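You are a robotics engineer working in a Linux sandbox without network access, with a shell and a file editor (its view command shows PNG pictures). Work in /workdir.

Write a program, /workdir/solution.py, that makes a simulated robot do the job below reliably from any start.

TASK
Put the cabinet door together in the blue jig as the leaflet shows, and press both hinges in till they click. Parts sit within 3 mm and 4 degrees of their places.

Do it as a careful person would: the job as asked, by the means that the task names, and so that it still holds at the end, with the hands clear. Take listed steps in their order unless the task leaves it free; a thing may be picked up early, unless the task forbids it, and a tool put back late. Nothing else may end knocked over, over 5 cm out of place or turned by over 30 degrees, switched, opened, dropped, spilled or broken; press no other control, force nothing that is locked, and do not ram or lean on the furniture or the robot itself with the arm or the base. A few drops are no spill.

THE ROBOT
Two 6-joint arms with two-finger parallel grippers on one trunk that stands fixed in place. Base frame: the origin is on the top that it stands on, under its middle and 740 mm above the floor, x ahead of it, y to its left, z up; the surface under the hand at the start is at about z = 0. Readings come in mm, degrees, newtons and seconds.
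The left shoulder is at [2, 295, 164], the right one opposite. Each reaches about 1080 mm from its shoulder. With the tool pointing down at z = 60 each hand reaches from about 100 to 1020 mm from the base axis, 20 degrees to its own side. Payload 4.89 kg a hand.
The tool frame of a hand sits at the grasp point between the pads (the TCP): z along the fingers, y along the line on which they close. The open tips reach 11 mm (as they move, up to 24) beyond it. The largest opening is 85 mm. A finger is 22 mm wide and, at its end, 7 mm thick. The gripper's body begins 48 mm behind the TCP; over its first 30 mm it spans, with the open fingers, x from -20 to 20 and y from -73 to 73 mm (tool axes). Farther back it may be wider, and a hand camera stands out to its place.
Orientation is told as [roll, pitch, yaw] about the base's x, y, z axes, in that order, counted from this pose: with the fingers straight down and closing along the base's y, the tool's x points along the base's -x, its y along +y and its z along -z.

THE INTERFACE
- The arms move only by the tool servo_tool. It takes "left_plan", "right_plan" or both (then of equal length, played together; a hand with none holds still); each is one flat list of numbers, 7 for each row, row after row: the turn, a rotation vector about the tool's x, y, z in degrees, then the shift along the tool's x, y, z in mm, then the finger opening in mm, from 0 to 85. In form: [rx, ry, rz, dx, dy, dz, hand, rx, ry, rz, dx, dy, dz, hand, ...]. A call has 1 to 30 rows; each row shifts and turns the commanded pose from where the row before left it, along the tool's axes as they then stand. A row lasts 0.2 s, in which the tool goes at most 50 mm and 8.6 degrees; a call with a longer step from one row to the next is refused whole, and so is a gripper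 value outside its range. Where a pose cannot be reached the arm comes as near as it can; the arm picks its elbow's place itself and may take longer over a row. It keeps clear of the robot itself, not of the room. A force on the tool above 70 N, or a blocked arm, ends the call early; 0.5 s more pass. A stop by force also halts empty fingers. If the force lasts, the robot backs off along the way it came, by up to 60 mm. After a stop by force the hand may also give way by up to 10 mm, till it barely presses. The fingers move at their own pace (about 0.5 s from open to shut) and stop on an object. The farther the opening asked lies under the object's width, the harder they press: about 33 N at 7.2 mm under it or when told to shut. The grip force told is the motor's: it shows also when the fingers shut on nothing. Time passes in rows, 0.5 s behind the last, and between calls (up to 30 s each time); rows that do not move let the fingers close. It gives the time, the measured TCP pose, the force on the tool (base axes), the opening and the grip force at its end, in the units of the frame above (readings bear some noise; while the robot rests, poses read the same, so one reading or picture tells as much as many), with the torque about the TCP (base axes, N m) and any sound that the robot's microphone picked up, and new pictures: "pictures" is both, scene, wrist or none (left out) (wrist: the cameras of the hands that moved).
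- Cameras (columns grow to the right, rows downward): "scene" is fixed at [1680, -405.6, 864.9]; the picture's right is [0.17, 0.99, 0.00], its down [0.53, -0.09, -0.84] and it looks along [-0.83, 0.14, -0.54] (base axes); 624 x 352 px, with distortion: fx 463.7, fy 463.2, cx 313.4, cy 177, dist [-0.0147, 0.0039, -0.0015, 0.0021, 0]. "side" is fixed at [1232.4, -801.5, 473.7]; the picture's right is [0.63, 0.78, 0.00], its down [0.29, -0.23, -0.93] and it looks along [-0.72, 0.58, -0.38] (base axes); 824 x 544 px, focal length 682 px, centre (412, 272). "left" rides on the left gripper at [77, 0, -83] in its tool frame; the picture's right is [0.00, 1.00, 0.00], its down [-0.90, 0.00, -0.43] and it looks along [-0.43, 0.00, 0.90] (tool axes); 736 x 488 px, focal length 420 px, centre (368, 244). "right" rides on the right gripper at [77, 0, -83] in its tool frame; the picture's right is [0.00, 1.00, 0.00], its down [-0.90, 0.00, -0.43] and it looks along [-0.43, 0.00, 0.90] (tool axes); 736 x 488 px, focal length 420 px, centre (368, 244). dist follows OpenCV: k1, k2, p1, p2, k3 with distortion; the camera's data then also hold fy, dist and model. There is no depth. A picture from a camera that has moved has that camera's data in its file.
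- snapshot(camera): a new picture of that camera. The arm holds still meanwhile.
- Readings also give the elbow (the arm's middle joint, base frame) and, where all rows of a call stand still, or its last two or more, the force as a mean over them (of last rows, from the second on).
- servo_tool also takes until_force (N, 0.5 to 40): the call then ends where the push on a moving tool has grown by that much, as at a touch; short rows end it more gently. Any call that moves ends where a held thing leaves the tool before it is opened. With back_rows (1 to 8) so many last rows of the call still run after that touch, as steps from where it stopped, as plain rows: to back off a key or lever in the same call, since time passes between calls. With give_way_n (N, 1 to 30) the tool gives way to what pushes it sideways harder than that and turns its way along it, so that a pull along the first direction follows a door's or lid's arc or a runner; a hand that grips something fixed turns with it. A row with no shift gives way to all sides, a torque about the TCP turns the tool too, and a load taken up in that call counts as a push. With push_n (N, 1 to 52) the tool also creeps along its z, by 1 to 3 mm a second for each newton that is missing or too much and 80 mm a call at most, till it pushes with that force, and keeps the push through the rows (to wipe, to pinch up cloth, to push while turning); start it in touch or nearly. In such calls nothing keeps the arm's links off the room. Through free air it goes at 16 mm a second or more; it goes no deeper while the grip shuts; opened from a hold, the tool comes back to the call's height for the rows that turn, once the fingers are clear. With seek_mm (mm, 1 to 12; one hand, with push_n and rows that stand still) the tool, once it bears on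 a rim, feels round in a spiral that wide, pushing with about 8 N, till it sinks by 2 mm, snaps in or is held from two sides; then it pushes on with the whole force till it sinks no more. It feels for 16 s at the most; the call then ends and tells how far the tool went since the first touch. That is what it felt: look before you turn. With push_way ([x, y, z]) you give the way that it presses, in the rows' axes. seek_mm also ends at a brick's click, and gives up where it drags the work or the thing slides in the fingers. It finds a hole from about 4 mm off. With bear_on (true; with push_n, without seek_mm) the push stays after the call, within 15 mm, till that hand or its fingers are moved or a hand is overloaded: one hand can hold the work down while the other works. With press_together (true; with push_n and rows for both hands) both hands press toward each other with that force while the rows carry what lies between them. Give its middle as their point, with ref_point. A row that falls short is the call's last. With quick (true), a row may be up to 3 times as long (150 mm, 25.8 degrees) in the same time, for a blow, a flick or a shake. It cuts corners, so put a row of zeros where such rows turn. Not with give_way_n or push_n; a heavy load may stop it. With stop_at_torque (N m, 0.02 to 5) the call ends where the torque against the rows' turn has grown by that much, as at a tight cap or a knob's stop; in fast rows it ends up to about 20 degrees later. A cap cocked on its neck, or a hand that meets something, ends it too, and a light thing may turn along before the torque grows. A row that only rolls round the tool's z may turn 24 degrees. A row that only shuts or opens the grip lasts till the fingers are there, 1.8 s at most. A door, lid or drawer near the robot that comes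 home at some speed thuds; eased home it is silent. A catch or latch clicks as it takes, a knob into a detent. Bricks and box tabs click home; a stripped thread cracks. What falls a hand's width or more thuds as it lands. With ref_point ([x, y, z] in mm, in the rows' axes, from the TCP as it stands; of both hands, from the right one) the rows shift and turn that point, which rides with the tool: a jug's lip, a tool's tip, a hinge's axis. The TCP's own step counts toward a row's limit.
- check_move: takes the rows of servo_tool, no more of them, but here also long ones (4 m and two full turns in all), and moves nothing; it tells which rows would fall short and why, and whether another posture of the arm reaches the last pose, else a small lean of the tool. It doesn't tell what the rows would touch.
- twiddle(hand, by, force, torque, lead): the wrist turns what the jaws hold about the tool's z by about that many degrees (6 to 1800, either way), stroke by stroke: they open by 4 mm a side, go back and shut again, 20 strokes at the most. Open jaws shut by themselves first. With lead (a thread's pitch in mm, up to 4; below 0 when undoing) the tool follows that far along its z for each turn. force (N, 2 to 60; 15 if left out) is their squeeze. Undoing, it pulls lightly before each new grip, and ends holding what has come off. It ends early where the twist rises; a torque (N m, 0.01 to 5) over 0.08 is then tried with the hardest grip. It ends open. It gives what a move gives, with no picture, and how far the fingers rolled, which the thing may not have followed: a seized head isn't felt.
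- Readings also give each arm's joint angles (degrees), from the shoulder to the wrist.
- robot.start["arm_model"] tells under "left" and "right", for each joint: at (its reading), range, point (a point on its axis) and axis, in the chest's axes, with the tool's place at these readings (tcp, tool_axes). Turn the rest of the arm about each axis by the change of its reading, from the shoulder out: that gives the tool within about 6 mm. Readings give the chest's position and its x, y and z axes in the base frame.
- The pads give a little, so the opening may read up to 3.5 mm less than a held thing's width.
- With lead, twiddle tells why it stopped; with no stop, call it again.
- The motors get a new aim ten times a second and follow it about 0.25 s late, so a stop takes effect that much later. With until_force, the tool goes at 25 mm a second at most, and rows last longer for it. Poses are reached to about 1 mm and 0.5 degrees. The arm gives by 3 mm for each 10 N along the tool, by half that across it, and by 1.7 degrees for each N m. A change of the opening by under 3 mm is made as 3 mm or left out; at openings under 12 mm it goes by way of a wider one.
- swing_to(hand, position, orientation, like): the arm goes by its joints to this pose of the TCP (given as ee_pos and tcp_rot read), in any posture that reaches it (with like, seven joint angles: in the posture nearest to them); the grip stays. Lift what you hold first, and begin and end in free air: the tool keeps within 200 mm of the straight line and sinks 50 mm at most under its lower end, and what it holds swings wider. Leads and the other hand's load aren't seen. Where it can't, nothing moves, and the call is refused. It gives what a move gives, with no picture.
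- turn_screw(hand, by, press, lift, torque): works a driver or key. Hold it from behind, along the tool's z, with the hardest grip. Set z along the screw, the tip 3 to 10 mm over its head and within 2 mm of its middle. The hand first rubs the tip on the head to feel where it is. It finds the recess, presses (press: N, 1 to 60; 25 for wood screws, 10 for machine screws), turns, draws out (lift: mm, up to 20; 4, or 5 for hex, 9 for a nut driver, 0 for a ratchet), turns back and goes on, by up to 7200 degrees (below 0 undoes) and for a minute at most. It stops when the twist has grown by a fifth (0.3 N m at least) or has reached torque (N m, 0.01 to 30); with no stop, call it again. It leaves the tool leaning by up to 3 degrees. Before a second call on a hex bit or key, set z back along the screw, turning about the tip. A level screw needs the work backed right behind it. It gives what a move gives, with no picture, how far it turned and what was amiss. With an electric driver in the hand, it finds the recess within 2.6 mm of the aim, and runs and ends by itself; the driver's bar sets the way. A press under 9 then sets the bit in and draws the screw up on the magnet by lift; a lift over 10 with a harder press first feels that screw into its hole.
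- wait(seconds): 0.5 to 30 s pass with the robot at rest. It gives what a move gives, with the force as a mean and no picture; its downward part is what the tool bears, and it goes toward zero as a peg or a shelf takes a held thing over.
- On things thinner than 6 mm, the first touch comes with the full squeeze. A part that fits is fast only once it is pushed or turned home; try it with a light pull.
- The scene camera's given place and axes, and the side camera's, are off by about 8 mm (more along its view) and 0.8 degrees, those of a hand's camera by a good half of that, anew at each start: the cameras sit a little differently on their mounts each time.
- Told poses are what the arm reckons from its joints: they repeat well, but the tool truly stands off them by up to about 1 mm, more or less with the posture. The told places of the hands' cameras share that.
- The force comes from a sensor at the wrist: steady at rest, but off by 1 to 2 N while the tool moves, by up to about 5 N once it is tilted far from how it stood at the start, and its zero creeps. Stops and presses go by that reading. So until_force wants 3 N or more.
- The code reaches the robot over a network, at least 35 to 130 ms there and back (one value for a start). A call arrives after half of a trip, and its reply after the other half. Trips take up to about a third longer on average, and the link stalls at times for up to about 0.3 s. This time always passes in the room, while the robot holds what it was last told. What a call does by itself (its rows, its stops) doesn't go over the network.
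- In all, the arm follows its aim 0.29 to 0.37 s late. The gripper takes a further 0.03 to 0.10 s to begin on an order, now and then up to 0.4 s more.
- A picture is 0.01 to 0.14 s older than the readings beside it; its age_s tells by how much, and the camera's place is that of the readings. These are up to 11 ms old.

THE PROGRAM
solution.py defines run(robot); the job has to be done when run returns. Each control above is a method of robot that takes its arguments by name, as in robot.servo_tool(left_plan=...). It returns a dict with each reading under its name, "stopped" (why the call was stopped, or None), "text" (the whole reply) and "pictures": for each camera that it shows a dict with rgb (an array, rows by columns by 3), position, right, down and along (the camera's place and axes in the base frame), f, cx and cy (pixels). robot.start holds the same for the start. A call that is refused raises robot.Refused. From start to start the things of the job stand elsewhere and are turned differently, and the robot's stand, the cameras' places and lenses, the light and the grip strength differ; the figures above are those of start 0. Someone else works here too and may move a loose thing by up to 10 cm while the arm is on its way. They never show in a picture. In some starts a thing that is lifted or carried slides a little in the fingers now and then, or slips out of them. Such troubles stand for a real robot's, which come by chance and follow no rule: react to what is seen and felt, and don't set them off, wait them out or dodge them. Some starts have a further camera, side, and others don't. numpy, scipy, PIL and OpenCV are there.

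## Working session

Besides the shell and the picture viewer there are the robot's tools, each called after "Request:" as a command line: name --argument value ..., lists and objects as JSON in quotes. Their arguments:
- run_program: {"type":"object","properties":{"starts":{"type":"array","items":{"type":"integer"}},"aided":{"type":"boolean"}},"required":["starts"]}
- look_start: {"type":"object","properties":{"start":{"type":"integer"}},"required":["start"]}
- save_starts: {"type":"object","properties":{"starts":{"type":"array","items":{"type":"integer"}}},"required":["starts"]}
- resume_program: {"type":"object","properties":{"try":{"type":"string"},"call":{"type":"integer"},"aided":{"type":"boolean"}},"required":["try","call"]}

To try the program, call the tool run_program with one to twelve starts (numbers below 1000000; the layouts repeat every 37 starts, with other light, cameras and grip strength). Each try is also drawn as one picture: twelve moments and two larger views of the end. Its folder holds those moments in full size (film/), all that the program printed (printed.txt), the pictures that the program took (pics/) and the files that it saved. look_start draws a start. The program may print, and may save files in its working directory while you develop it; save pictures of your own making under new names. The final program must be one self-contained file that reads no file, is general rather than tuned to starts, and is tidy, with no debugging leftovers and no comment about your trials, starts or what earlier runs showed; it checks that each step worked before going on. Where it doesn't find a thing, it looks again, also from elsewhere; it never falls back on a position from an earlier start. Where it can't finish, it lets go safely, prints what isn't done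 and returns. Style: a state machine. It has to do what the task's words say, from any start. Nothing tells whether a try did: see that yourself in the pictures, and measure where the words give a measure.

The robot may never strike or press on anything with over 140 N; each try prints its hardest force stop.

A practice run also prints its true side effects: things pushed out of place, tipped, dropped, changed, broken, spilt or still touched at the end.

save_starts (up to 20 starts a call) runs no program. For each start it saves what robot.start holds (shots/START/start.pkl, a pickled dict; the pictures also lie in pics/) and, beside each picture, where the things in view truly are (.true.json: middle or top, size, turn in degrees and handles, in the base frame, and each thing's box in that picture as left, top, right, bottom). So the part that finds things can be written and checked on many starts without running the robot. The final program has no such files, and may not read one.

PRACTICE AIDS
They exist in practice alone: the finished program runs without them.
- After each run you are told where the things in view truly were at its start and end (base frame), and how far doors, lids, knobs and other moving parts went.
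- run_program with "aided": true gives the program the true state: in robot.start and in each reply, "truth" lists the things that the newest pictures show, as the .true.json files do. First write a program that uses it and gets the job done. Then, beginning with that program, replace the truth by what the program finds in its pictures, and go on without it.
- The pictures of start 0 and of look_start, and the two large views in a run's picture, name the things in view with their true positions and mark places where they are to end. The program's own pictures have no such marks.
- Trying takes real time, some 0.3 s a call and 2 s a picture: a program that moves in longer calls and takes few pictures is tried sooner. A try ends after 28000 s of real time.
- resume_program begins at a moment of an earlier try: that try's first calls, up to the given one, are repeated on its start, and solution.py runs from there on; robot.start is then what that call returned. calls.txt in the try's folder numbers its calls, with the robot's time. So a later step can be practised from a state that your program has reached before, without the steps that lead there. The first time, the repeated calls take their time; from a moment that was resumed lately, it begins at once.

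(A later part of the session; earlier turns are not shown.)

```bash
cd /workdir && ls && wc -l src/* && cat src/p7_job.py
```

```text
dev
lay.py
pics
runs
shots
solution.py
src
src_020
start0
   200 src/p1_geom.py
    77 src/p2_shapes.py
   204 src/p3_robot.py
   269 src/p4_vision.py
   226 src/p4b_search.py
   278 src/p5_arm.py
   192 src/p6_grasp.py
   649 src/p7_job.py
  2095 total


# ---------------------------------------------------------------- the job

class Place:
    """Where a part belongs (kit frame), and how it gets there.

    It goes by two gates (offsets), and from the second one along its way, this much aside,
    through the mouths: each lies so far from home, and is narrow along an axis.
    """

    def __init__(self, kind, T, gates, mouths, way=-Z, aside=(0, 0, 0)):
        self.kind, self.pose, self.gates, self.mouths, self.way = kind, T, np.array(gates, float), mouths, way
        self.hover = aside + way * (self.gates[-1] @ way)
        self.short = 1.5 * (kind == 'hinge')        # a hinge stands proud till it is pressed
        self.part, self.clicked = None, False


ALIKE = {kind: [np.eye(4)] + [turn(axis, 180) for axis in turns] for kind, turns in     # turns that change nothing
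         {'plain stile': [Z], 'bored stile': [], 'rail': [X], 'panel': [X, Y, Z], 'hinge': []}.items()}
SETTLED = np.array([1.0] * 3 + [0.6] * 3)
SLANT = 1.5         # the panel goes into the rails' grooves slanted, one corner after the other
# Views: the hand, its eye, what it looks at, and the picture's downward direction (kit frame).
OVERVIEW = [('left', (450, -30, 400), (370, -30, 0), X), ('left', (190, -230, 400), (200, -70, 30), -Y),
            ('left', (340, -130, 430), (340, -100, 0), -Y), ('left', (330, 60, 400), (320, 30, 0), -Y),
            ('right', (-40, -70, 470), (-40, -70, 0), -Y), ('right', (-270, -90, 420), (-320, -110, 0), -Y),
            ('right', (-330, -90, 400), (-370, -50, 0), -X), ('right', (60, -40, 470), (30, -20, 0), X - Y)]
DOOR_VIEWS = [('left', (170, -180, 330), (10, 40, 160), -Z), ('right', (-120, -150, 400), (-10, 40, 170), -Z)]


class Job:
    """The state machine: each state does one thing and names the next one."""

    def __init__(self, robot):
        self.cell = Cell(robot)
        self.cell.parts = [Thing(kind) for kind in ('panel', 'plain stile', 'plain stile', 'rail', 'rail', 'hinge', 'hinge')]
        self.worker = self.cell.arms['right']
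        self.lower = Place('plain stile', shift(0, DOOR_Y, 52.5), [(0, -24, 128), (0, -3, 106)],
                           [(99, X), (27, Y)], aside=(0, -0.8, 0))
        self.rails = [Place('rail', shift(s * 121.5, DOOR_Y, 134) @ turn(Z, 90 - 90 * s),
                            [(-s * 30, -10, 40), (-s * 1.5, -1.5, 13)], [(8.6, Y)], aside=(s * 0.4, 0, 0)) for s in SIDES]
        self.panel = Place('panel', shift(0, DOOR_Y, 133), [(0, -22, 150), (0, 0, 130.5)],
                           [(126.8, X), (121.4, X), (118.2, Y), (112.8, Y), (9.5, Y)])
        self.upper = Place('bored stile', shift(0, DOOR_Y, 215.5), [(0, -26, 36), (0, -1.5, 13)], [(8.6, Y)])
        self.hinges = [Place('hinge', axes(-Y, Z, (s * BORE_X, DOOR_Y - 9.5, 215.5 + BORE_Z)),
                             [(0, -45, 0), (0, -15.5, 0)], [(11.5, X)], Y) for s in SIDES]
        self.leaflet = [[self.lower], self.rails, [self.panel], [self.upper], self.hinges]
        # To be taken anew, a rail can stand midway in the stile's groove, and the panel in its clips.
        self.clips = Place('panel', PANEL_CLIPS, [(0, 0, 50), (0, 0, 27)], [(22, Y)])
        self.stands = [self.clips] + [Place('rail', shift(0, DOOR_Y, 134) @ turn(Z, yaw), [(0, -10, 40), (0, 0, 13)],
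                                            [(8.6, Y)]) for yaw in (0, 180)]
        self.part = self.target = self.place = None     # the part at hand, its place, and where it goes now
        self.grip = self.then = self.origin = None      # how it is held, the state after its carrying, where it lay
        self.alike, self.trail = np.eye(4), []          # which way round it goes in, and the tool poses on its way
        self.setbacks, self.in_doubt = 0, True

    def run(self):
        state, troubles = self.survey, 0
        for _ in range(400):
            note('STATE', state.__name__, self.cell.readings['time_s'], CALLS[0]), dump(self, state.__name__)  #D
            try:
                state = state()
            except Trouble as trouble:
                print(f'{state.__name__}: {trouble}')
                state, troubles = self.recover, troubles + 1
            if state is None or troubles > MOST_TROUBLES:
                break
        self.finish()

    def again(self, state, reason):
        """Names a state to go back to, but only a few times in a row."""
        self.setbacks += 1
        note('again', reason)  #D
        if self.setbacks > 4:
            raise Trouble(reason)
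        return state

    # ---- what is known

    @property
    def watcher(self):
        return self.worker.mate

    @property
    def places(self):
        return sum(self.leaflet, [])

    @property
    def fitted(self):
        return [place.part for place in self.places if place.part]

    def loose(self, kind=None):
        return [p for p in self.cell.parts if p not in self.fitted and kind in (None, p.kind)]

    def goal(self, place):
        """The pose for a place, taking in how the parts stand that it joins."""
        kit = self.cell.kit.pose
        if place in self.hinges and self.upper.part:
            return self.upper.part.pose @ inv(self.upper.pose) @ place.pose
        if place.kind == 'rail' and self.lower.part:
            stile = inv(kit) @ self.lower.part.pose
            aside = stile[1, 3] + stile[1, 0] / stile[0, 0] * place.pose[0, 3] - DOOR_Y
            return kit @ shift(0, aside, 0) @ place.pose
        if place in (self.panel, self.upper) and all(rail.part for rail in self.rails):
            left, right = (moved(inv(kit) @ rail.part.pose, np.array([[-19, 0, 57.0]]))[0] for rail in self.rails)
            middle, yaw = (left + right) / 2, np.degrees(np.arctan2(*(right - left)[1::-1]))
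            return kit @ shift(middle[0] * (place is self.panel), middle[1], place.pose[2, 3]) @ turn(Z, yaw)
        return kit @ place.pose

    def goals(self, place):
        gates = place.gates @ self.cell.kit.pose[:3, :3].T
        return [(self.goal(place) @ alike, gates) for alike in ALIKE[place.kind]]

    def nearest_alike(self, part, place):
        return min(ALIKE[part.kind], key=lambda alike: gap(self.goal(place) @ alike, part.pose)[1])

    def sits(self, part, place):
        """Whether the part is in this place, with a margin to what the task allows."""
        T = self.goal(place) if place in self.hinges else self.cell.kit.pose @ place.pose
        distance, angle = gap(T @ self.nearest_alike(part, place), part.pose)
        return distance < 2.3 + 2 * place.short and angle < 3 + 2 * place.short

    @property
    def home(self):
        """The held part's pose where it is going."""
        return self.goal(self.place) @ self.alike

    @property
    def front(self):
        """The held part's corners that go in first, in its own frame."""
        corners = self.part.shape.corners
        depth = moved(inv(self.cell.kit.pose) @ self.home, corners) @ self.place.way
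        return corners[depth > depth.max() - 3]

    @property
    def offset(self):
        """How far the held part's front is from home (kit frame)."""
        return (moved(self.part.pose, self.front) - moved(self.home, self.front)).mean(0) @ self.cell.kit.pose[:3, :3]

    def tool_at(self, offset, slant=0):
        """The tool's pose that puts the held part at this offset from home, slanted about its front."""
        pivot = pose(self.cell.kit.pose[:3, :3], moved(self.home, self.front).mean(0))
        return pivot @ shift(offset) @ turn(Y, slant) @ inv(pivot) @ self.home @ inv(self.worker.grasp)

    def off(self):  #D
        step = to_step(inv(self.home) @ self.part.pose)[3:]  #D
        return np.r_[self.offset, step @ (inv(self.cell.kit.pose) @ self.home)[:3, :3].T]  #D
  #D
    def move_top(self, change):
        """Notes that the bored stile has moved, and the hinges with it."""
        for place in (self.upper, *self.hinges):
            if place.part:
                place.part.pose = change @ place.part.pose

    def lying_in(self, poses, shape, depth, but):
        """A loose part that a shape at one of these poses would enter by more than this depth."""
        points = moved(np.array(poses), shape.skin)
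        return next((p for p in self.loose() if p is not but and p.solids.distance(points).min() < -depth), None)

    def lying_on(self, part):
        return self.lying_in([shift(0, 0, h) @ part.pose for h in (8, 16, 28)], part.shape, 3, part)

    # ---- looking

    def look_round(self, wishes):
        views = []
        for hand, *where in wishes:
            self.cell.park(self.cell.arms[hand].mate)
            views.append(self.cell.look_from(self.cell.arms[hand], *map(np.array, where)))
        return [view for view in views if view]

    def is_there(self, part, views):
        """Whether new pictures show the part where it is thought to be, or can't show it."""
        cell, seen = self.cell, Thing(part.kind, part.pose, 2.5 * SETTLED)
        others = cell.things([part])
        align(views, [seen], [10, 8, 6, 4, 3, 3], hiding=others, wobble=len(views) == 1)
        clues = [Clues(view, cell.kit, others[1:], part.middle) for view in views]
        credible = is_credible(seen, clues, others, 3)
        part.support = seen.support
        note('there', part.kind, seen.support, seen.seen, seen.cover, to_step(inv(part.pose) @ seen.pose))  #D
        if not credible: shot(cell, views[:3], 'there', seen)  #D
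        return credible or seen.seen < 60

    def fit_door(self, views, held=()):
        """Fits the jig and the parts in it to new pictures."""
        cell = self.cell
        for part in self.fitted:
            part.slack = SETTLED * ([0.05, 1, 1, 1, 1, 1] if part is self.lower.part else 1)
        if self.upper.part:
            stile = self.upper.part
            slid = likeliest(stile, stile.pose @ shift(np.outer(range(-9, 10, 3), X)), views, cell.things([stile]))
            self.move_top(slid @ inv(stile.pose))
        things = [cell.kit, *self.fitted, *held]
        align(views, things, [5, 4, 4, 3, 3, 2, 2], hiding=cell.things(things)[1:], wobble=True)

    def review_door(self, views):
        """Strikes off the parts that have left their places, from the top down to the first that bears."""
        self.fit_door(views)
        for step in self.leaflet[::-1]:
            for place in step:
                if place.part and not (self.sits(place.part, place) and self.is_there(place.part, views)):
                    place.part, place.clicked = None, False
            if any(place.part for place in step):
                return

    def find_parts(self, views):
        """Finds the loose parts, first where they were and then anywhere; gives those that aren't found."""
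        cell = self.cell
        for finder in (refit, search):
            for part in self.loose():
                if (part.pose is None) == (finder is search):
                    found = finder(part if finder is refit else part.kind, views, cell.kit, cell.things([part])[1:])
                    part.pose = found.pose if found else None
        missing = [f'a {part.kind}' for part in cell.parts if part.pose is None]
        if not missing and len(self.loose('plain stile')) == 2 and not self.find_bores(views):
            return ['the bores']
        return missing

    def find_bores(self, views):
        cell, guesses = self.cell, []
        for stile, axis in itertools.product(self.loose('plain stile'), (X, Y)):
            plain = judged('plain stile', stile.pose, views, cell.things([stile]))
            bored = judged('bored stile', stile.pose @ turn(axis, 180), views, cell.things([stile]))
            guesses.append((bored.evidence - plain.evidence, stile, bored))
        note('bores', np.array([g[0] for g in guesses]))  #D
        (second, *_), (gain, stile, bored) = sorted(guesses, key=lambda guess: guess[0])[-2:]
        if gain > second + 20:
            cell.parts[cell.parts.index(stile)] = bored
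        return gain > second + 20

    def measure(self, count, focus=None, ahead=()):
        """Measures the held part against the jig and the parts in it, from the hand and from aside.

        ahead are the tool poses that the watching arm has to leave free.
        """
        cell, arm, part = self.cell, self.worker, self.part
        part.slack = np.array([6, 6, 6, 2, 2, 2.0])
        part.slack[self.grip.axis::3] = 1.5, 5
        others, expected = cell.things([part]), Thing(part.kind, part.pose)
        own, views = cell.view(arm.hand), [] if self.watcher.is_parked else [cell.view(self.watcher.hand)]

        shifts = shift(np.vstack([np.zeros(3)] + [d * np.delete(np.eye(3), self.grip.axis, 0) for d in (-4, -2, 2, 4)]))
        for count in (count, 1, 2):
            with arm.supposed(arm.tool, *ahead):
                views += cell.look_at(self.watcher, part, count, focus, 0.1, views)
            self.fit_door([own, *views], [part])
            if judged(part.kind, part.pose, views, others).support < 0.8:
                note('weak')  #D
                slid = slid_poses(expected, arm.tool, [own, *views], cell.kit, others[1:])
                part.pose = likeliest(part, [part.pose, *slid], [own, *views], others)
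            before = part.pose  #D
            part.pose = likeliest(part, part.pose @ shifts, [own, *views], others)
            note('jitter', to_step(inv(before) @ part.pose))  #D
            self.fit_door([own, *views], [part])
            best = judged(part.kind, part.pose, views, others)
            note('measured', to_step(inv(expected.pose) @ part.pose), 'sup', best.support, int(best.seen), 'kit', cell.kit.support, np.array([p.support for p in self.fitted]), np.array([int(p.seen) for p in self.fitted]))  #D
            shot(cell, [own, *views], 'measure', part)  #D
            if best.support > 0.62 and best.seen > 30:
                break
        else:
            raise Trouble(f'the {part.kind} is not made out in the hand')
        arm.grasp = inv(arm.tool) @ part.pose
        if any(other.seen > 120 and other.support < 0.4 for other in self.fitted):
            raise Trouble('a part of the door has left its place')

    # ---- leading a held part

    def lead(self, stop, wary=False):
        """Leads the held part along its way till it bears this far from home, or is a little past that.

        It yields to what guides it; where it lands on a rim, it backs off and tries beside.
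        A wary lead stops at the lightest touch.  Tells whether the part got there.
        """
        arm, place, R = self.worker, self.place, self.cell.kit.pose[:3, :3]
        depths = np.array([depth for depth, _ in place.mouths])
        searches = [self.hops(axis) for _, axis in place.mouths]
        way, left, aside, jams = R @ place.way, -self.offset @ place.way, np.zeros(3), 0
< truncated lines 297-364 >
...irst else None
        kit.slack = np.array([30, 30, 2, 0.1, 0.1, 3])
        align(views, [kit], np.repeat([16, 12, 8, 6, 5, 3, 2], 3), mounts, self.fitted, wobble=True)
        kit.slack = None
        note('kit', to_step(kit.pose), kit.support, [to_step(m) for m in cell.mounts.values()])  #D
        if kit.support < 0.5:
            raise Trouble('the board with the jig is not found')
        self.review_door(views)
        missing = self.find_parts(views)
        for _ in range(2):
            if missing:
                note('missing', missing)  #D
                targets = np.c_[np.linspace(450, -450, 6), RNG.uniform(-150, 150, 6), np.zeros(6)]
                views += self.look_round((HANDS[int(at[0] < 0)], at + RNG.normal(0, 70, 3) * (1, 1, 0) + 340 * Z, at, -Y)
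                                         for at in targets)
                self.fit_door(views)
                missing = self.find_parts(views)
        shot(cell, views, 'survey')  #D
        if missing:
            raise Trouble(f'not found: {", ".join(missing)}')
        for part in cell.parts:
            part.slack = SETTLED
        align(views, cell.things(), [3, 3, 3, 2, 2], mounts, wobble=True)
        for place in self.places:
            for part in self.loose(place.kind):
                if not place.part and self.sits(part, place):
                    place.part, part.pose = part, part.pose @ self.nearest_alike(part, place)
        cell.unknown, self.in_doubt = None, False
        [tell(cell, p) for p in cell.parts]  #D
        return self.choose

    def choose(self):
        """Picks the next place by the leaflet and the part for it, or a part that has to make way first."""
        cell = self.cell
        self.worker, self.setbacks = cell.arms['right'], 0
        cell.park(self.watcher)
        if self.in_doubt:
            return self.survey
        if any(place.part and not place.clicked for place in self.hinges):
            return self.press
        places = next(filter(None, ([place for place in step if not place.part] for step in self.leaflet)), None)
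        if not places:
            return self.check
        parts = self.loose(places[0].kind)
        merits = np.zeros((len(parts), len(places)))
        if len(parts) > 1:
            for i, part in enumerate(parts):
                taking = takeable(cell, self.worker, part, GRIPS[part.kind])
                merits[i] = [best_merit(placeable(cell, self.worker, part, taking, self.goals(place))) for place in places]
            merits = merits * 1.1 + merits[::-1, ::-1] - [[50 * bool(self.lying_on(part))] for part in parts]
        i, k = np.unravel_index(merits.argmax(), merits.shape)
        self.part, self.target = parts[i], places[k]
        T, gates = self.goals(self.target)[0]
        way = [shift(gate) @ T for gate in [*gates, gates[-1] / 2, np.zeros(3)]]
        hindrance = self.lying_on(self.part) or self.lying_in(way, self.part.shape, -2, self.part)
        if hindrance:
            self.part, self.target = self.lying_on(hindrance) or hindrance, None
        note('choose', self.part.kind, merits.ravel(), self.target and self.target.pose[:3, 3])  #D
        return self.locate

    def locate(self):
        """Looks closely at the part from two sides."""
        cell, part = self.cell, self.part
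        views, known = cell.look_at(self.worker, part, 2), cell.things([part])[1:]
        found = views and refit(part, views, cell.kit, known)
        shot(cell, views, 'locate', found or part)  #D
        if found:
            part.pose = found.pose
            tell(cell, found)  #D
            return self.plan
        found = views and search(part.kind, views[-1:], cell.kit, known, part.middle)
        if not found:
            raise Trouble(f'the {part.kind} is not where it was')
        part.pose = found.pose
        tell(cell, found)  #D
        return self.again(self.locate, f'the {part.kind} is not made out')

    def plan(self):
        """Finds a grip that brings the part to its place, or else to where it can be taken for that."""
        cell, part, takings = self.cell, self.part, {}
        for self.place, self.then, able, goals in self.options():
            for arm in (self.worker, self.watcher):
                with arm.alone():
                    if arm not in takings:
                        takings[arm] = takeable(cell, arm, part, GRIPS[part.kind])
                    self.grip = takings[arm] and first_feasible(cell, arm, part, able(cell, arm, part, takings[arm], goals))
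                if self.grip:
                    grip = self.grip  #D
                    note('plan', arm.hand, self.then.__name__, grip.merits, grip.openings, grip.tools[:3, 3], grip.tools[:3, 2], grip.tools[:3, 0], to_step(inv(cell.kit.pose) @ grip.goal[0]))  #D
                    self.worker, self.origin = arm, part.pose
                    cell.park(self.watcher)
                    return self.take
        neighbour = self.lying_in([part.pose], part.shape, -35, part)
        if not neighbour or not self.target:
            raise Trouble(f'no grip is found for the {part.kind}')
        self.part, self.target = neighbour, None
        return self.locate

    def options(self):
        """What can be done with the part, the best first: its next place, the state after its
        carrying, the function that picks the grips for that, and the goals that this is given."""
        part = self.part
        goals = self.goals(self.target) if self.target else []
        stands = [s for s in self.stands if s.kind == part.kind and gap(part.pose, self.goal(s))[0] > 10]
        for place in [self.target, *stands] if self.target else stands * (part.kind == 'panel'):
            yield place, self.line_up, placeable, self.goals(place)
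        yield None, self.lay_down, layable, goals
        yield self.target, self.hand_over, passable, goals

    def take(self):
        cell, arm, part = self.cell, self.worker, self.part
        tool = part.pose @ self.grip.tools
        arm.grip(self.grip.openings)
        arm.travel(tool @ shift(0, 0, -BACKING[-1]))
        if not self.is_there(part, [cell.view(arm.hand)]):
            return self.retake(f'the {part.kind} has moved')
        if not arm.feel(tool, 8, 3) or not (self.is_there(part, [cell.view(arm.hand)]) or part.support > 0.4):
            note('not arrived', arm.stopped, to_step(inv(tool) @ arm.tool))  #D
            arm.slide(tool @ shift(0, 0, -BACKING[-1]))
            return self.retake(f'the fingers do not get round the {part.kind}')
        arm.settle(tool)
        arm.grip(0)
        note('gripped', arm.opening, arm.reading('ft_force'), to_step(inv(tool) @ arm.tool))  #D
        if abs(arm.opening + 1 - self.grip.width) > 3:
            arm.grip(max(self.grip.openings, arm.opening + 6))
            arm.withdraw()
            return self.retake(f'the fingers do not close on the {part.kind}')
        arm.held, arm.grasp, arm.width = part, inv(arm.tool) @ part.pose, arm.opening
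        if self.watcher.held:
            self.watcher.let_go()
            cell.park(self.watcher)
        elif not arm.feel(shift(0, 0, LIFT) @ arm.aim, 20, 4):
            arm.slide(tool, 3)
            arm.let_go()
            raise Trouble(f'the {part.kind} does not come free')
        return self.carry

    def retake(self, reason):
        """The state with which a failed taking begins again."""
        if not self.watcher.held:
            return self.again(self.locate, reason)
        self.swap()
        return self.again(self.hand_over, reason)

    def carry(self):
        T, gates = self.grip.goal
        self.worker.travel(shift(gates[0]) @ T @ inv(self.worker.grasp))
        self.setbacks = 0
        return self.then

    def hand_over(self):
        """The watching hand takes the part from the working one, and goes on with it."""
        self.measure(2)
        self.worker.settle(self.grip.goal[0] @ inv(self.worker.grasp))
        self.swap()
        self.then = self.line_up
        return self.take

    def lay_down(self):
        arm = self.worker
        arm.feel(shift(0, 0, -LIFT - 8) @ arm.aim, 4, 3)
        note('laid', to_step(inv(self.grip.goal[0]) @ self.part.pose), arm.stopped)  #D
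        arm.let_go()
        self.part.pose = self.grip.goal[0]
        return self.choose

    def line_up(self):
        """Takes the part through the gates, and measures it at each."""
        cell, arm, part, place = self.cell, self.worker, self.part, self.place
        self.alike = self.nearest_alike(part, place)
        for offsets in (place.gates, [place.hover]):
            stations = [self.tool_at(offset) for offset in (*place.gates, np.zeros(3))]
            self.measure(1, self.front, [*stations[1:], stations[-1] @ shift(0, 0, -BACKING[-1])])
            with arm.alone():
                stations = [self.tool_at(offset)[None] for offset in (*place.gates, np.zeros(3))]
                if room(cell.space(arm, None, [part], NO_LOAD), stations, -1.5, 0)[0] < -1.5:
                    raise Trouble(f'the {part.kind} has slid too far in the fingers')
            if not self.trail:
                arm.tare()
            for offset in offsets:
                if not arm.feel(self.tool_at(offset), 5, 3):
                    self.retrace()
                    return self.again(self.line_up, f'the {part.kind} meets something on its way')
                self.trail.append(arm.aim)
            note('gate', self.off())  #D
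        return self.insert

    def insert(self):
        arm, place, R = self.worker, self.place, self.cell.kit.pose[:3, :3]
        slant = SLANT * (place is self.panel)
        narrow = X if place in (self.lower, *self.hinges) else Y
        arm.steer(self.tool_at(place.hover, slant), moved(arm.grasp, self.front).mean(0), R @ narrow)
        note('steered', self.off())  #D
        self.trail.append(arm.aim)
        is_in = not slant or self.lead(108.5, True)
        if slant and is_in:
            self.trail.append(arm.aim)
            arm.nudge(self.tool_at(self.offset) @ inv(self.tool_at(self.offset, slant)))
        if not (is_in and self.lead(place.short)):
            self.retrace()
            return self.again(self.line_up, f'the {self.part.kind} does not go home')
        self.trail = []
        return self.release

    def release(self):
        cell, part, place = self.cell, self.part, self.place
        self.worker.let_go()
        part.slack = SETTLED * ([0.05, 1, 1, 1, 1, 1] if place is self.lower else 1)
        views = [cell.view(hand) for hand in HANDS]
        self.fit_door(views, [part])
        note('released', self.off(), part.support)  #D
        shot(self.cell, views, 'released', self.part)  #D
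        if part.support < 0.5 or not self.sits(part, place):
            raise Trouble(f'the {part.kind} has not stayed in its place')
        if place is self.target:
            place.part, part.pose = part, part.pose @ self.alike
        cell.park(self.watcher)
        return self.choose if place.part or self.in_doubt or not self.target else self.locate

    def press(self):
        """Squeezes a hinge's wing and the stile between the fingers till the hinge clicks."""
        cell, arm = self.cell, self.worker
        place = next(place for place in self.hinges if place.part and not place.clicked)
        tools = pliers(cell, arm, place.part, self.goal(place))
        if not len(tools):
            raise Trouble('the fingers do not get at the hinge')
        tool = tools[self.setbacks % len(tools)]
        arm.grip(PLIERS_OPENING)
        arm.travel(tool @ shift(0, 0, -BACKING[-1]))
        if arm.feel(tool, 6, 3):
            arm.tare()
            for opening in (24, 20, 0, 0):
                arm.grip(opening)
                arm.nudge(shift(tool[:3, 1] * (arm.felt[0] @ tool[:3, 1]) / 8))
                note('squeeze', arm.opening, arm.reading('gripper_force'), arm.felt[0], cell.clicks)  #D
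            place.clicked = cell.clicks > sum(hinge.clicked for hinge in self.hinges)
            arm.grip(PLIERS_OPENING)
        arm.withdraw()
        if not place.clicked:
            return self.again(self.press, 'the hinge does not click')
        place.part.pose = self.goal(place)
        return self.choose

    def check(self):
        """Looks at the finished door."""
        views = self.look_round(DOOR_VIEWS)
        self.review_door(views)
        shot(self.cell, views, 'check')  #D
        [tell(self.cell, p) for p in self.cell.parts]  #D
        if self.loose():
            raise Trouble('the door is not as it should be')
        return None

    def recover(self):
        """After a step that went wrong: frees the hands, so that everything can be looked at anew."""
        cell, self.in_doubt = self.cell, True
        if self.watcher.held:
            self.swap()
        for arm in (self.watcher, self.worker):
            if not arm.held and cell.space(arm).clearance(arm.joints)[0] < 15:
                arm.grip(arm.opening + 14)
                arm.withdraw()
        cell.park(self.watcher)
        if not self.worker.held:
            self.trail = []
            return self.survey
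        self.retrace()
        return self.set_aside

    def set_aside(self):
        """Finds a way to be rid of the held part: to put it down, to hand it over, or to put it back."""
        cell, arm, part = self.cell, self.worker, self.part
        held = [Grips(self.grip.axis, arm.width, inv(arm.grasp)[None], np.zeros(1))]
        options = [(self.clips, self.line_up, placeable, self.goals(self.clips))] * (part.kind == 'panel')
        options += [(None, self.lay_down, layable, []),
                    (self.target, self.hand_over, passable, self.goals(self.target) if self.target else []),
                    (None, self.lay_down, placeable, [(self.origin, [LIFT * Z])])]
        for self.place, self.then, able, goals in options:
            for self.grip in ranked(able(cell, arm, part, held, goals))[:10]:
                T, gates = self.grip.goal
                if cell.space(arm).route(arm.tool, shift(gates[0]) @ T @ self.grip.tools) is not None:
                    return self.carry
        raise Trouble(f'no place is found to put the {part.kind} down')

    def finish(self):
        """Lets go safely, takes the hands clear, and tells what is not done."""
        for arm in self.cell.arms.values():
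            with contextlib.suppress(Trouble):
                if arm.held:
                    arm.feel(shift(0, 0, -arm.tool[2, 3]) @ arm.aim, 4, 4)
                    arm.let_go()
            with contextlib.suppress(Trouble):
                self.cell.park(arm)
        for place in self.places:
            if not place.part:
                print(f'Not done: a {place.kind} is not in its place.')
            elif place in self.hinges and not place.clicked:
                print('Not done: a hinge has not clicked.')


MOST_TROUBLES = 4


def run(robot):
    Job(robot).run()
```

```bash
cd /workdir && sed -n 255,345p src/p7_job.py
```

```text
            best = judged(part.kind, part.pose, views, others)
            note('measured', to_step(inv(expected.pose) @ part.pose), 'sup', best.support, int(best.seen), 'kit', cell.kit.support, np.array([p.support for p in self.fitted]), np.array([int(p.seen) for p in self.fitted]))  #D
            shot(cell, [own, *views], 'measure', part)  #D
            if best.support > 0.62 and best.seen > 30:
                break
        else:
            raise Trouble(f'the {part.kind} is not made out in the hand')
        arm.grasp = inv(arm.tool) @ part.pose
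        if any(other.seen > 120 and other.support < 0.4 for other in self.fitted):
            raise Trouble('a part of the door has left its place')

    # ---- leading a held part

    def lead(self, stop, wary=False):
        """Leads the held part along its way till it bears this far from home, or is a little past that.

        It yields to what guides it; where it lands on a rim, it backs off and tries beside.
        A wary lead stops at the lightest touch.  Tells whether the part got there.
        """
        arm, place, R = self.worker, self.place, self.cell.kit.pose[:3, :3]
        depths = np.array([depth for depth, _ in place.mouths])
        searches = [self.hops(axis) for _, axis in place.mouths]
        way, left, aside, jams = R @ place.way, -self.offset @ place.way, np.zeros(3), 0
        for _ in range(150):
            free = min(left - depth - 4 for depth in (*depths, stop) if left > depth - 8)
            if free > 5:
                arm.feel(shift(way * min(free, 25) + aside) @ arm.aim)
            else:
                arm.nudge(shift(way * (1 if wary or left < stop + 2 else 1.5) + aside))
            force, torque = arm.felt
            left, push = -self.offset @ place.way, -force @ way
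            note('lead', self.off(), force @ R, torque @ R, (torque + SENSOR * np.cross(arm.tool[:3, 2], force)) @ R[:, 1])  #D
            if left < stop - 1.5 or (left < stop + 2 and push > 2.5):
                return True
            if wary:
                blocked = push > 2.5 or abs((torque + SENSOR * np.cross(arm.tool[:3, 2], force)) @ R[:, 1]) > 0.12
            else:
                blocked = push > 6 or (abs(torque @ arm.tool[:3, 1]) > 0.27 and place is not self.lower)
                aside = force + way * push
                aside = np.clip((aside - np.clip(aside, -0.8, 0.8)) / 5, -0.6, 0.6)
            if blocked or arm.stopped:
                arm.nudge(shift(aside - 2.5 * way))
                nearest = abs(depths - left).argmin()
                on_rim = abs(depths[nearest] - left) < 3.5
                jams += not on_rim
                if jams > 3 or (on_rim and not next(searches[nearest], False)):
                    return False
        return False

    def hops(self, axis):
        """Shifts the held part to ever new places along an axis, as long as nothing is in the way."""
        arm, direction = self.worker, self.cell.kit.pose[:3, :3] @ axis
        tried = [self.offset @ axis]
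        for hop in np.diff([0, 0.5, -0.5, 1, -1, 1.5, -1.5, 2, -2, 2.5, -2.5]):
            arm.nudge(shift(direction * hop))
            if abs(arm.felt[0] @ direction) > 6:
                return
            if abs(np.subtract(tried, self.offset @ axis)).min() > 0.4:
                tried.append(self.offset @ axis)
                note('hop', axis, np.array(tried))  #D
                yield True

    def retrace(self):
        """Takes the held part back the way it came, or leaves it where it sticks."""
        while self.trail:
            if not self.worker.feel(self.trail.pop(), 15, 4):
                self.trail = []
                self.worker.let_go()
                raise Trouble(f'the {self.part.kind} sticks')

    def swap(self):
        """Lets the hands change roles over a part that is being handed over."""
        self.worker, self.grip = self.watcher, self.grip.onward.but(onward=self.grip)

    # ---- states

    def survey(self):
        """Finds the kit, fits the cameras' seats to it, and finds all parts."""
        cell, kit = self.cell, self.cell.kit
        is_first = not self.part
        if kit.pose is None:
            pictures = cell.robot.start['pictures']
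            kit.pose = spot_kit([cell.view(camera, pictures[camera]) for camera in pictures if camera != 'side'])
        cell.unknown = Solids.around([box((-520, 520), (-220, 170), (0, 150)),
                                      box((-200, 200), (0, 140), (0, 250 if is_first else 300))]).at(kit.pose)
        views = self.look_round(sorted(OVERVIEW + DOOR_VIEWS * bool(self.fitted), key=lambda wish: wish[0]))
        if len(views) < 3:
            raise Trouble('the arms do not get over the board')
        if is_first:
            kit.pose = spot_kit(views)
        mounts = cell.mounts if is_first else None
```

```bash
cd /workdir && cat src/p5_arm.py
```

```text
# ---------------------------------------------------------------- moving

STIFFNESS = 6.6         # N for each mm that the tool gives sideways
SENSOR = 0.135          # m from the wrist's force sensor to the TCP


class Trouble(Exception):
    """A step did not work."""


class Arm:
    """One arm with its gripper and camera."""

    def __init__(self, cell, hand):
        self.cell, self.hand = cell, hand
        self.linkage = Linkage(hand, cell.robot.start)
        self.aim = self.tool            # the commanded pose
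        self.asked = 85.0               # the commanded opening
        self.held = self.grasp = self.width = None      # the part, its pose in the tool's frame, the opening
        self.stopped, self.claims, self.rest = None, (), np.zeros((2, 3))

    def reading(self, name):
        return np.array(self.cell.readings[f'{self.hand}_{name}'], float)

    @property
    def tool(self):
        turned = Rotation.from_euler('xyz', self.reading('tcp_rot'), degrees=True)
        return pose(turned.as_matrix(), self.reading('ee_pos')) @ DOWN

    @property
    def opening(self):
        return float(np.clip(self.reading('opening'), 0, 85))

    @property
    def felt(self):
        """The force and the torque on the tool beyond those at the last taring."""
        return np.array([self.reading('ft_force'), self.reading('ft_torque')]) - self.rest

    @property
    def joints(self):
        return np.delete(self.reading('joint angles'), 2)

    @property
    def is_parked(self):
        return gap(self.tool, PARKED[self.hand])[0] < 10

    @property
    def mate(self):
        return self.cell.arms[HANDS[self.hand == 'left']]

    def balls(self, T=None):
        """Balls that fill the arm as it stands, or with its tool at this pose."""
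        q, T = (self.joints, self.tool) if T is None else (self.linkage.joints(T), T)
        hand = gripper_balls(self.opening)
        links = np.zeros((0, 4)) if np.isnan(q).any() else self.linkage.balls(q)[0]
        return np.vstack([links, np.c_[moved(T, hand[:, :3]), hand[:, 3]]])

    @contextlib.contextmanager
    def supposed(self, *tools):
        """Lets the other arm plan as if this one stood at these tool poses."""
        before, self.claims = self.claims, tools
        try:
            yield
        finally:
            self.claims = before

    def alone(self):
        """Lets this arm plan as if the other one were parked."""
        return self.mate.supposed(PARKED[self.mate.hand])

    def play(self, poses, **options):
        """One call that leads the commanded pose through these poses, a row for each."""
        chain = np.concatenate([self.aim[None], poses])
        steps = to_step(inv(chain[:-1]) @ chain[1:])
        rows = np.c_[steps[:, 3:], steps[:, :3], np.full(len(steps), self.asked)]
        reply = self.cell.call('servo_tool', **{f'{self.hand}_plan': rows.ravel().tolist()}, **options)
        self.stopped = reply['stopped'] or next((key for key in reply if 'out of reach' in key), None)
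        self.aim = self.tool if self.stopped else poses[-1]
        if self.stopped and "row's line" in self.stopped:
            line = np.concatenate([between(a, b, np.linspace(0, 1, 21)) for a, b in zip(chain, chain[1:])])
            self.aim = line[np.add(*gap(line, self.tool)).argmin()]
        if self.held:
            self.held.pose = self.tool @ self.grasp
            if self.opening < self.width - 4:
                lost, self.held = self.held, None
                raise Trouble(f'the {lost.kind} slipped in the {self.hand} hand')
        return not self.stopped

    def follow(self, way, pace, turn_pace, **options):
        """Goes through closely spaced poses, easing in and out; the paces are per row."""
        way = np.concatenate([self.aim[None], way])
        distance, angle = gap(way[:-1], way[1:])
        done = np.r_[0, np.cumsum(np.maximum(distance / pace, angle / turn_pace) + 1e-6)]
        legs = int(np.ceil(done[-1] / 25))
        length = done[-1] / legs
        count = int(np.ceil(length)) + (4 if pace > 5 else 0)
        speeds = np.minimum(np.minimum(np.arange(1, count + 1), np.arange(count, 0, -1)), 4 if pace > 5 else 1)
        for leg in range(legs):
            marks = np.interp((leg + np.cumsum(speeds) / speeds.sum()) * length, done, np.arange(len(way)))
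            before = np.minimum(marks.astype(int), len(way) - 2)
            poses = np.stack([between(way[i], way[i + 1], m - i) for i, m in zip(before, marks)])
            if not self.play(poses, **options):
                return False
        return True

    def slide(self, T, pace=10.0, **options):
        """Goes straight to a pose; tells whether it got there unstopped."""
        return self.follow(between(self.aim, T, np.linspace(0, 1, 9)[1:]), pace, min(pace / 2, 6), **options)

    def feel(self, T, force=6.0, pace=2.0):
        """Goes slowly to a pose, stopping at a touch; tells whether it got there."""
        return self.slide(T, pace, until_force=force)

    def nudge(self, change):
        """Moves the commanded pose a short way, by a change in the base frame."""
        T = change @ self.aim
        rows = 1 + int(gap(self.aim, T)[0] / 3)
        self.play(between(self.aim, T, np.arange(1, rows + 1) / rows))

    def tare(self):
        self.play(np.stack([self.aim] * 4))
        self.rest = self.rest + self.felt

    def steer(self, T, point, axis):
        """Brings a point of the tool's frame to where a pose puts it, above all along one axis.

        The arm moves in small jumps, so this takes some tries.  It doesn't fight a touch.
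        """
        tries = []
        for _ in range(6):
            off = moved(self.tool, point[None])[0] - moved(T, point[None])[0] - self.felt[0] / STIFFNESS
            tilt = gap(self.tool, T)[1] / 0.45
            tries.append((max(abs(off @ axis) / 0.3, np.linalg.norm(off) / 1.1, tilt), self.aim))
            if tries[-1][0] < 1:
                return
            self.nudge(T @ inv(self.tool) if tilt > 1 and len(tries) < 3 else shift(-off))
        self.nudge(min(tries, key=lambda one: one[0])[1] @ inv(self.aim))

    def settle(self, T, within=0.9):
        """In free air: takes up what the measured pose is off by."""
        for _ in range(2):
            distance, angle = gap(self.tool, T)
            if distance < within and angle < 0.35:
                return
            self.aim = self.tool
            self.slide(T)

    def grip(self, opening):
        self.asked = float(np.clip(opening, 0, 85))
        self.play(np.stack([self.aim] * 4))

    def let_go(self):
        self.held = None
        self.grip(self.opening + 14)
        self.withdraw()

    def withdraw(self):
        self.feel(self.aim @ shift(0, 0, -BACKING[-1]), 10, 5)

    def travel(self, T, way=None):
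        """Goes to a pose by a free way."""
        if way is None:
            way = self.cell.space(self).route(self.tool, T)
        if way is None:
            raise Trouble(f'no free way for the {self.hand} arm')
        poses = self.linkage.tool(way)
        poses[:, :3, 3] += T[:3, 3] - poses[-1, :3, 3]
        if not self.follow(poses[1:], *((28, 6) if self.held else (42, 7.5))):
            raise Trouble(f'the {self.hand} arm did not get through: {self.stopped}')
        self.settle(T, 1.5)


class Cell:
    """The robot and what it knows of the things around it."""

    def __init__(self, robot):
        self.robot, self.readings = robot, robot.start
        self.arms = {hand: Arm(self, hand) for hand in HANDS}
        self.mounts = {hand: np.eye(4) for hand in HANDS}
        self.kit = Thing('kit')
        self.parts = []
        self.unknown = None             # the space of things that are not found yet
        self.clicks = 0

    def call(self, control, **arguments):
        try:
            self.readings = getattr(self.robot, control)(**arguments)
        except self.robot.Refused as refusal:
            raise Trouble(f'{control} was refused: {refusal}')
        self.clicks += any(sound in str(self.readings.get('heard')) for sound in ('snap', 'click'))
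        return self.readings

    def things(self, without=()):
        return [self.kit] + [p for p in self.parts if p.pose is not None and p not in without]

    def space(self, arm, opening=None, without=(), load=None):
        """The room for an arm, with what it holds or with the given points as its load."""
        fixed = (TABLE + LEAFLET_SPACE).at(self.kit.pose)
        if self.unknown:
            fixed = fixed + self.unknown
        if load is None and arm.held:
            load = moved(arm.grasp, arm.held.shape.feelers)
        solids = solids_of(self.things((arm.held, *without)), fixed)
        neighbour = np.vstack([arm.mate.balls(T) for T in arm.mate.claims or [None]])
        return Space(arm.linkage, solids, neighbour, arm.opening if opening is None else opening, load, self.kit.pose)

    def blockers(self, camera):
        """The camera's own fingers, in its frame, and balls for the rest of the robot."""
        balls = np.vstack([arm.balls() for arm in self.arms.values() if arm.hand != camera])
        if camera not in HANDS:
            return None, balls
        arm = self.arms[camera]
        fingers = Solids.around(gripper_clouds(arm.opening)).at(inv(CAMERA @ self.mounts[camera]))
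        return fingers, np.vstack([balls, arm.balls()[:26]])

    def view(self, camera, picture=None):
        picture = picture or self.robot.snapshot(camera=camera)['pictures'][camera]
        return View(picture, camera, self.mounts.get(camera, np.eye(4)), *self.blockers(camera))

    def first_view(self, arm, tools):
        """A picture from the first of these tool poses that the arm gets to; None if there is none."""
        space = self.space(arm)
        for T in tools[:6]:
            way = space.route(arm.tool, T)
            if way is not None:
                arm.travel(T, way)
                return self.view(arm.hand)
        return None

    def look_from(self, arm, eye, target, down):
        """A picture from the free pose nearest to the wished one (kit frame)."""
        spread = np.linspace(0, 1, 400)[:, None]
        eyes = np.add(eye, RNG.normal(size=(400, 3)) * spread * 70)
        downs = down + RNG.normal(size=(400, 3)) * spread * 0.5
        along = unit(target - eyes)
        tools = self.kit.pose @ axes(along, np.cross(downs, along), eyes) @ inv(CAMERA)
        return self.first_view(arm, tools[self.space(arm).clearance(arm.linkage.joints(tools, JOINT_SPARE)) > 20])

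    def look_at(self, arm, thing, count, focus=None, steepest=0.6, earlier=()):
        """Pictures of a thing, each from where it adds most to what the ones before tell about its pose."""
        views = []
        for _ in range(count):
            view = self.first_view(arm, self.viewpoints(arm, thing, [*earlier, *views], focus, steepest))
            views += [view] if view else []
        return views

    def viewpoints(self, arm, thing, earlier, focus, steepest):
        points = thing.shape.corners if focus is None else focus
        away = unit(RNG.normal(size=(5000, 3)))
        away = away[away[:, 2] > steepest]
        targets = RNG.dirichlet(np.full(len(points), 1.5 / len(points)), len(away)) @ moved(thing.pose, points)
        eyes = targets + away * (205 + RNG.exponential(60, (len(away), 1)))
        cameras = axes(-away, RNG.normal(size=away.shape), eyes) @ turn(X, -9)
        tools = cameras @ inv(CAMERA)
        q = arm.linkage.joints(tools, JOINT_SPARE)
        effort = abs(q - arm.joints) @ [1, 1, 1, 0.5, 0.5, 0.4]
        some = np.argsort(effort)[:900]
        some = some[self.space(arm).clearance(q[some]) > 22]
        some = RNG.permutation(some[:400])[:150]

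        solids, like = solids_of(self.things()), self.robot.start['pictures'][arm.hand]
        known = np.diag(FREE ** -2) + sum(view.knowledge(thing, solids) for view in earlier)
        levers = np.concatenate([np.broadcast_to(np.eye(3), (len(points), 3, 3)),
                                 np.radians(np.cross(points[:, None], np.eye(3)))], 2).reshape(-1, 6)
        fingers, balls = self.blockers(arm.hand)
        costs = []
        for i in some:
            sight = Sight(cameras[i], (like['f'], like['cx'], like['cy']), like['rgb'].shape[1::-1], fingers, balls[:-26])
            doubt = np.linalg.inv(known + sight.knowledge(thing, solids))
            costs.append(np.log(((levers @ doubt) * levers).sum()) + effort[i] / 700)
        return tools[some[np.argsort(costs)]]

    def park(self, arm):
        """Takes an arm out of the other one's way."""
        if not arm.is_parked:
            arm.travel(PARKED[arm.hand])
```

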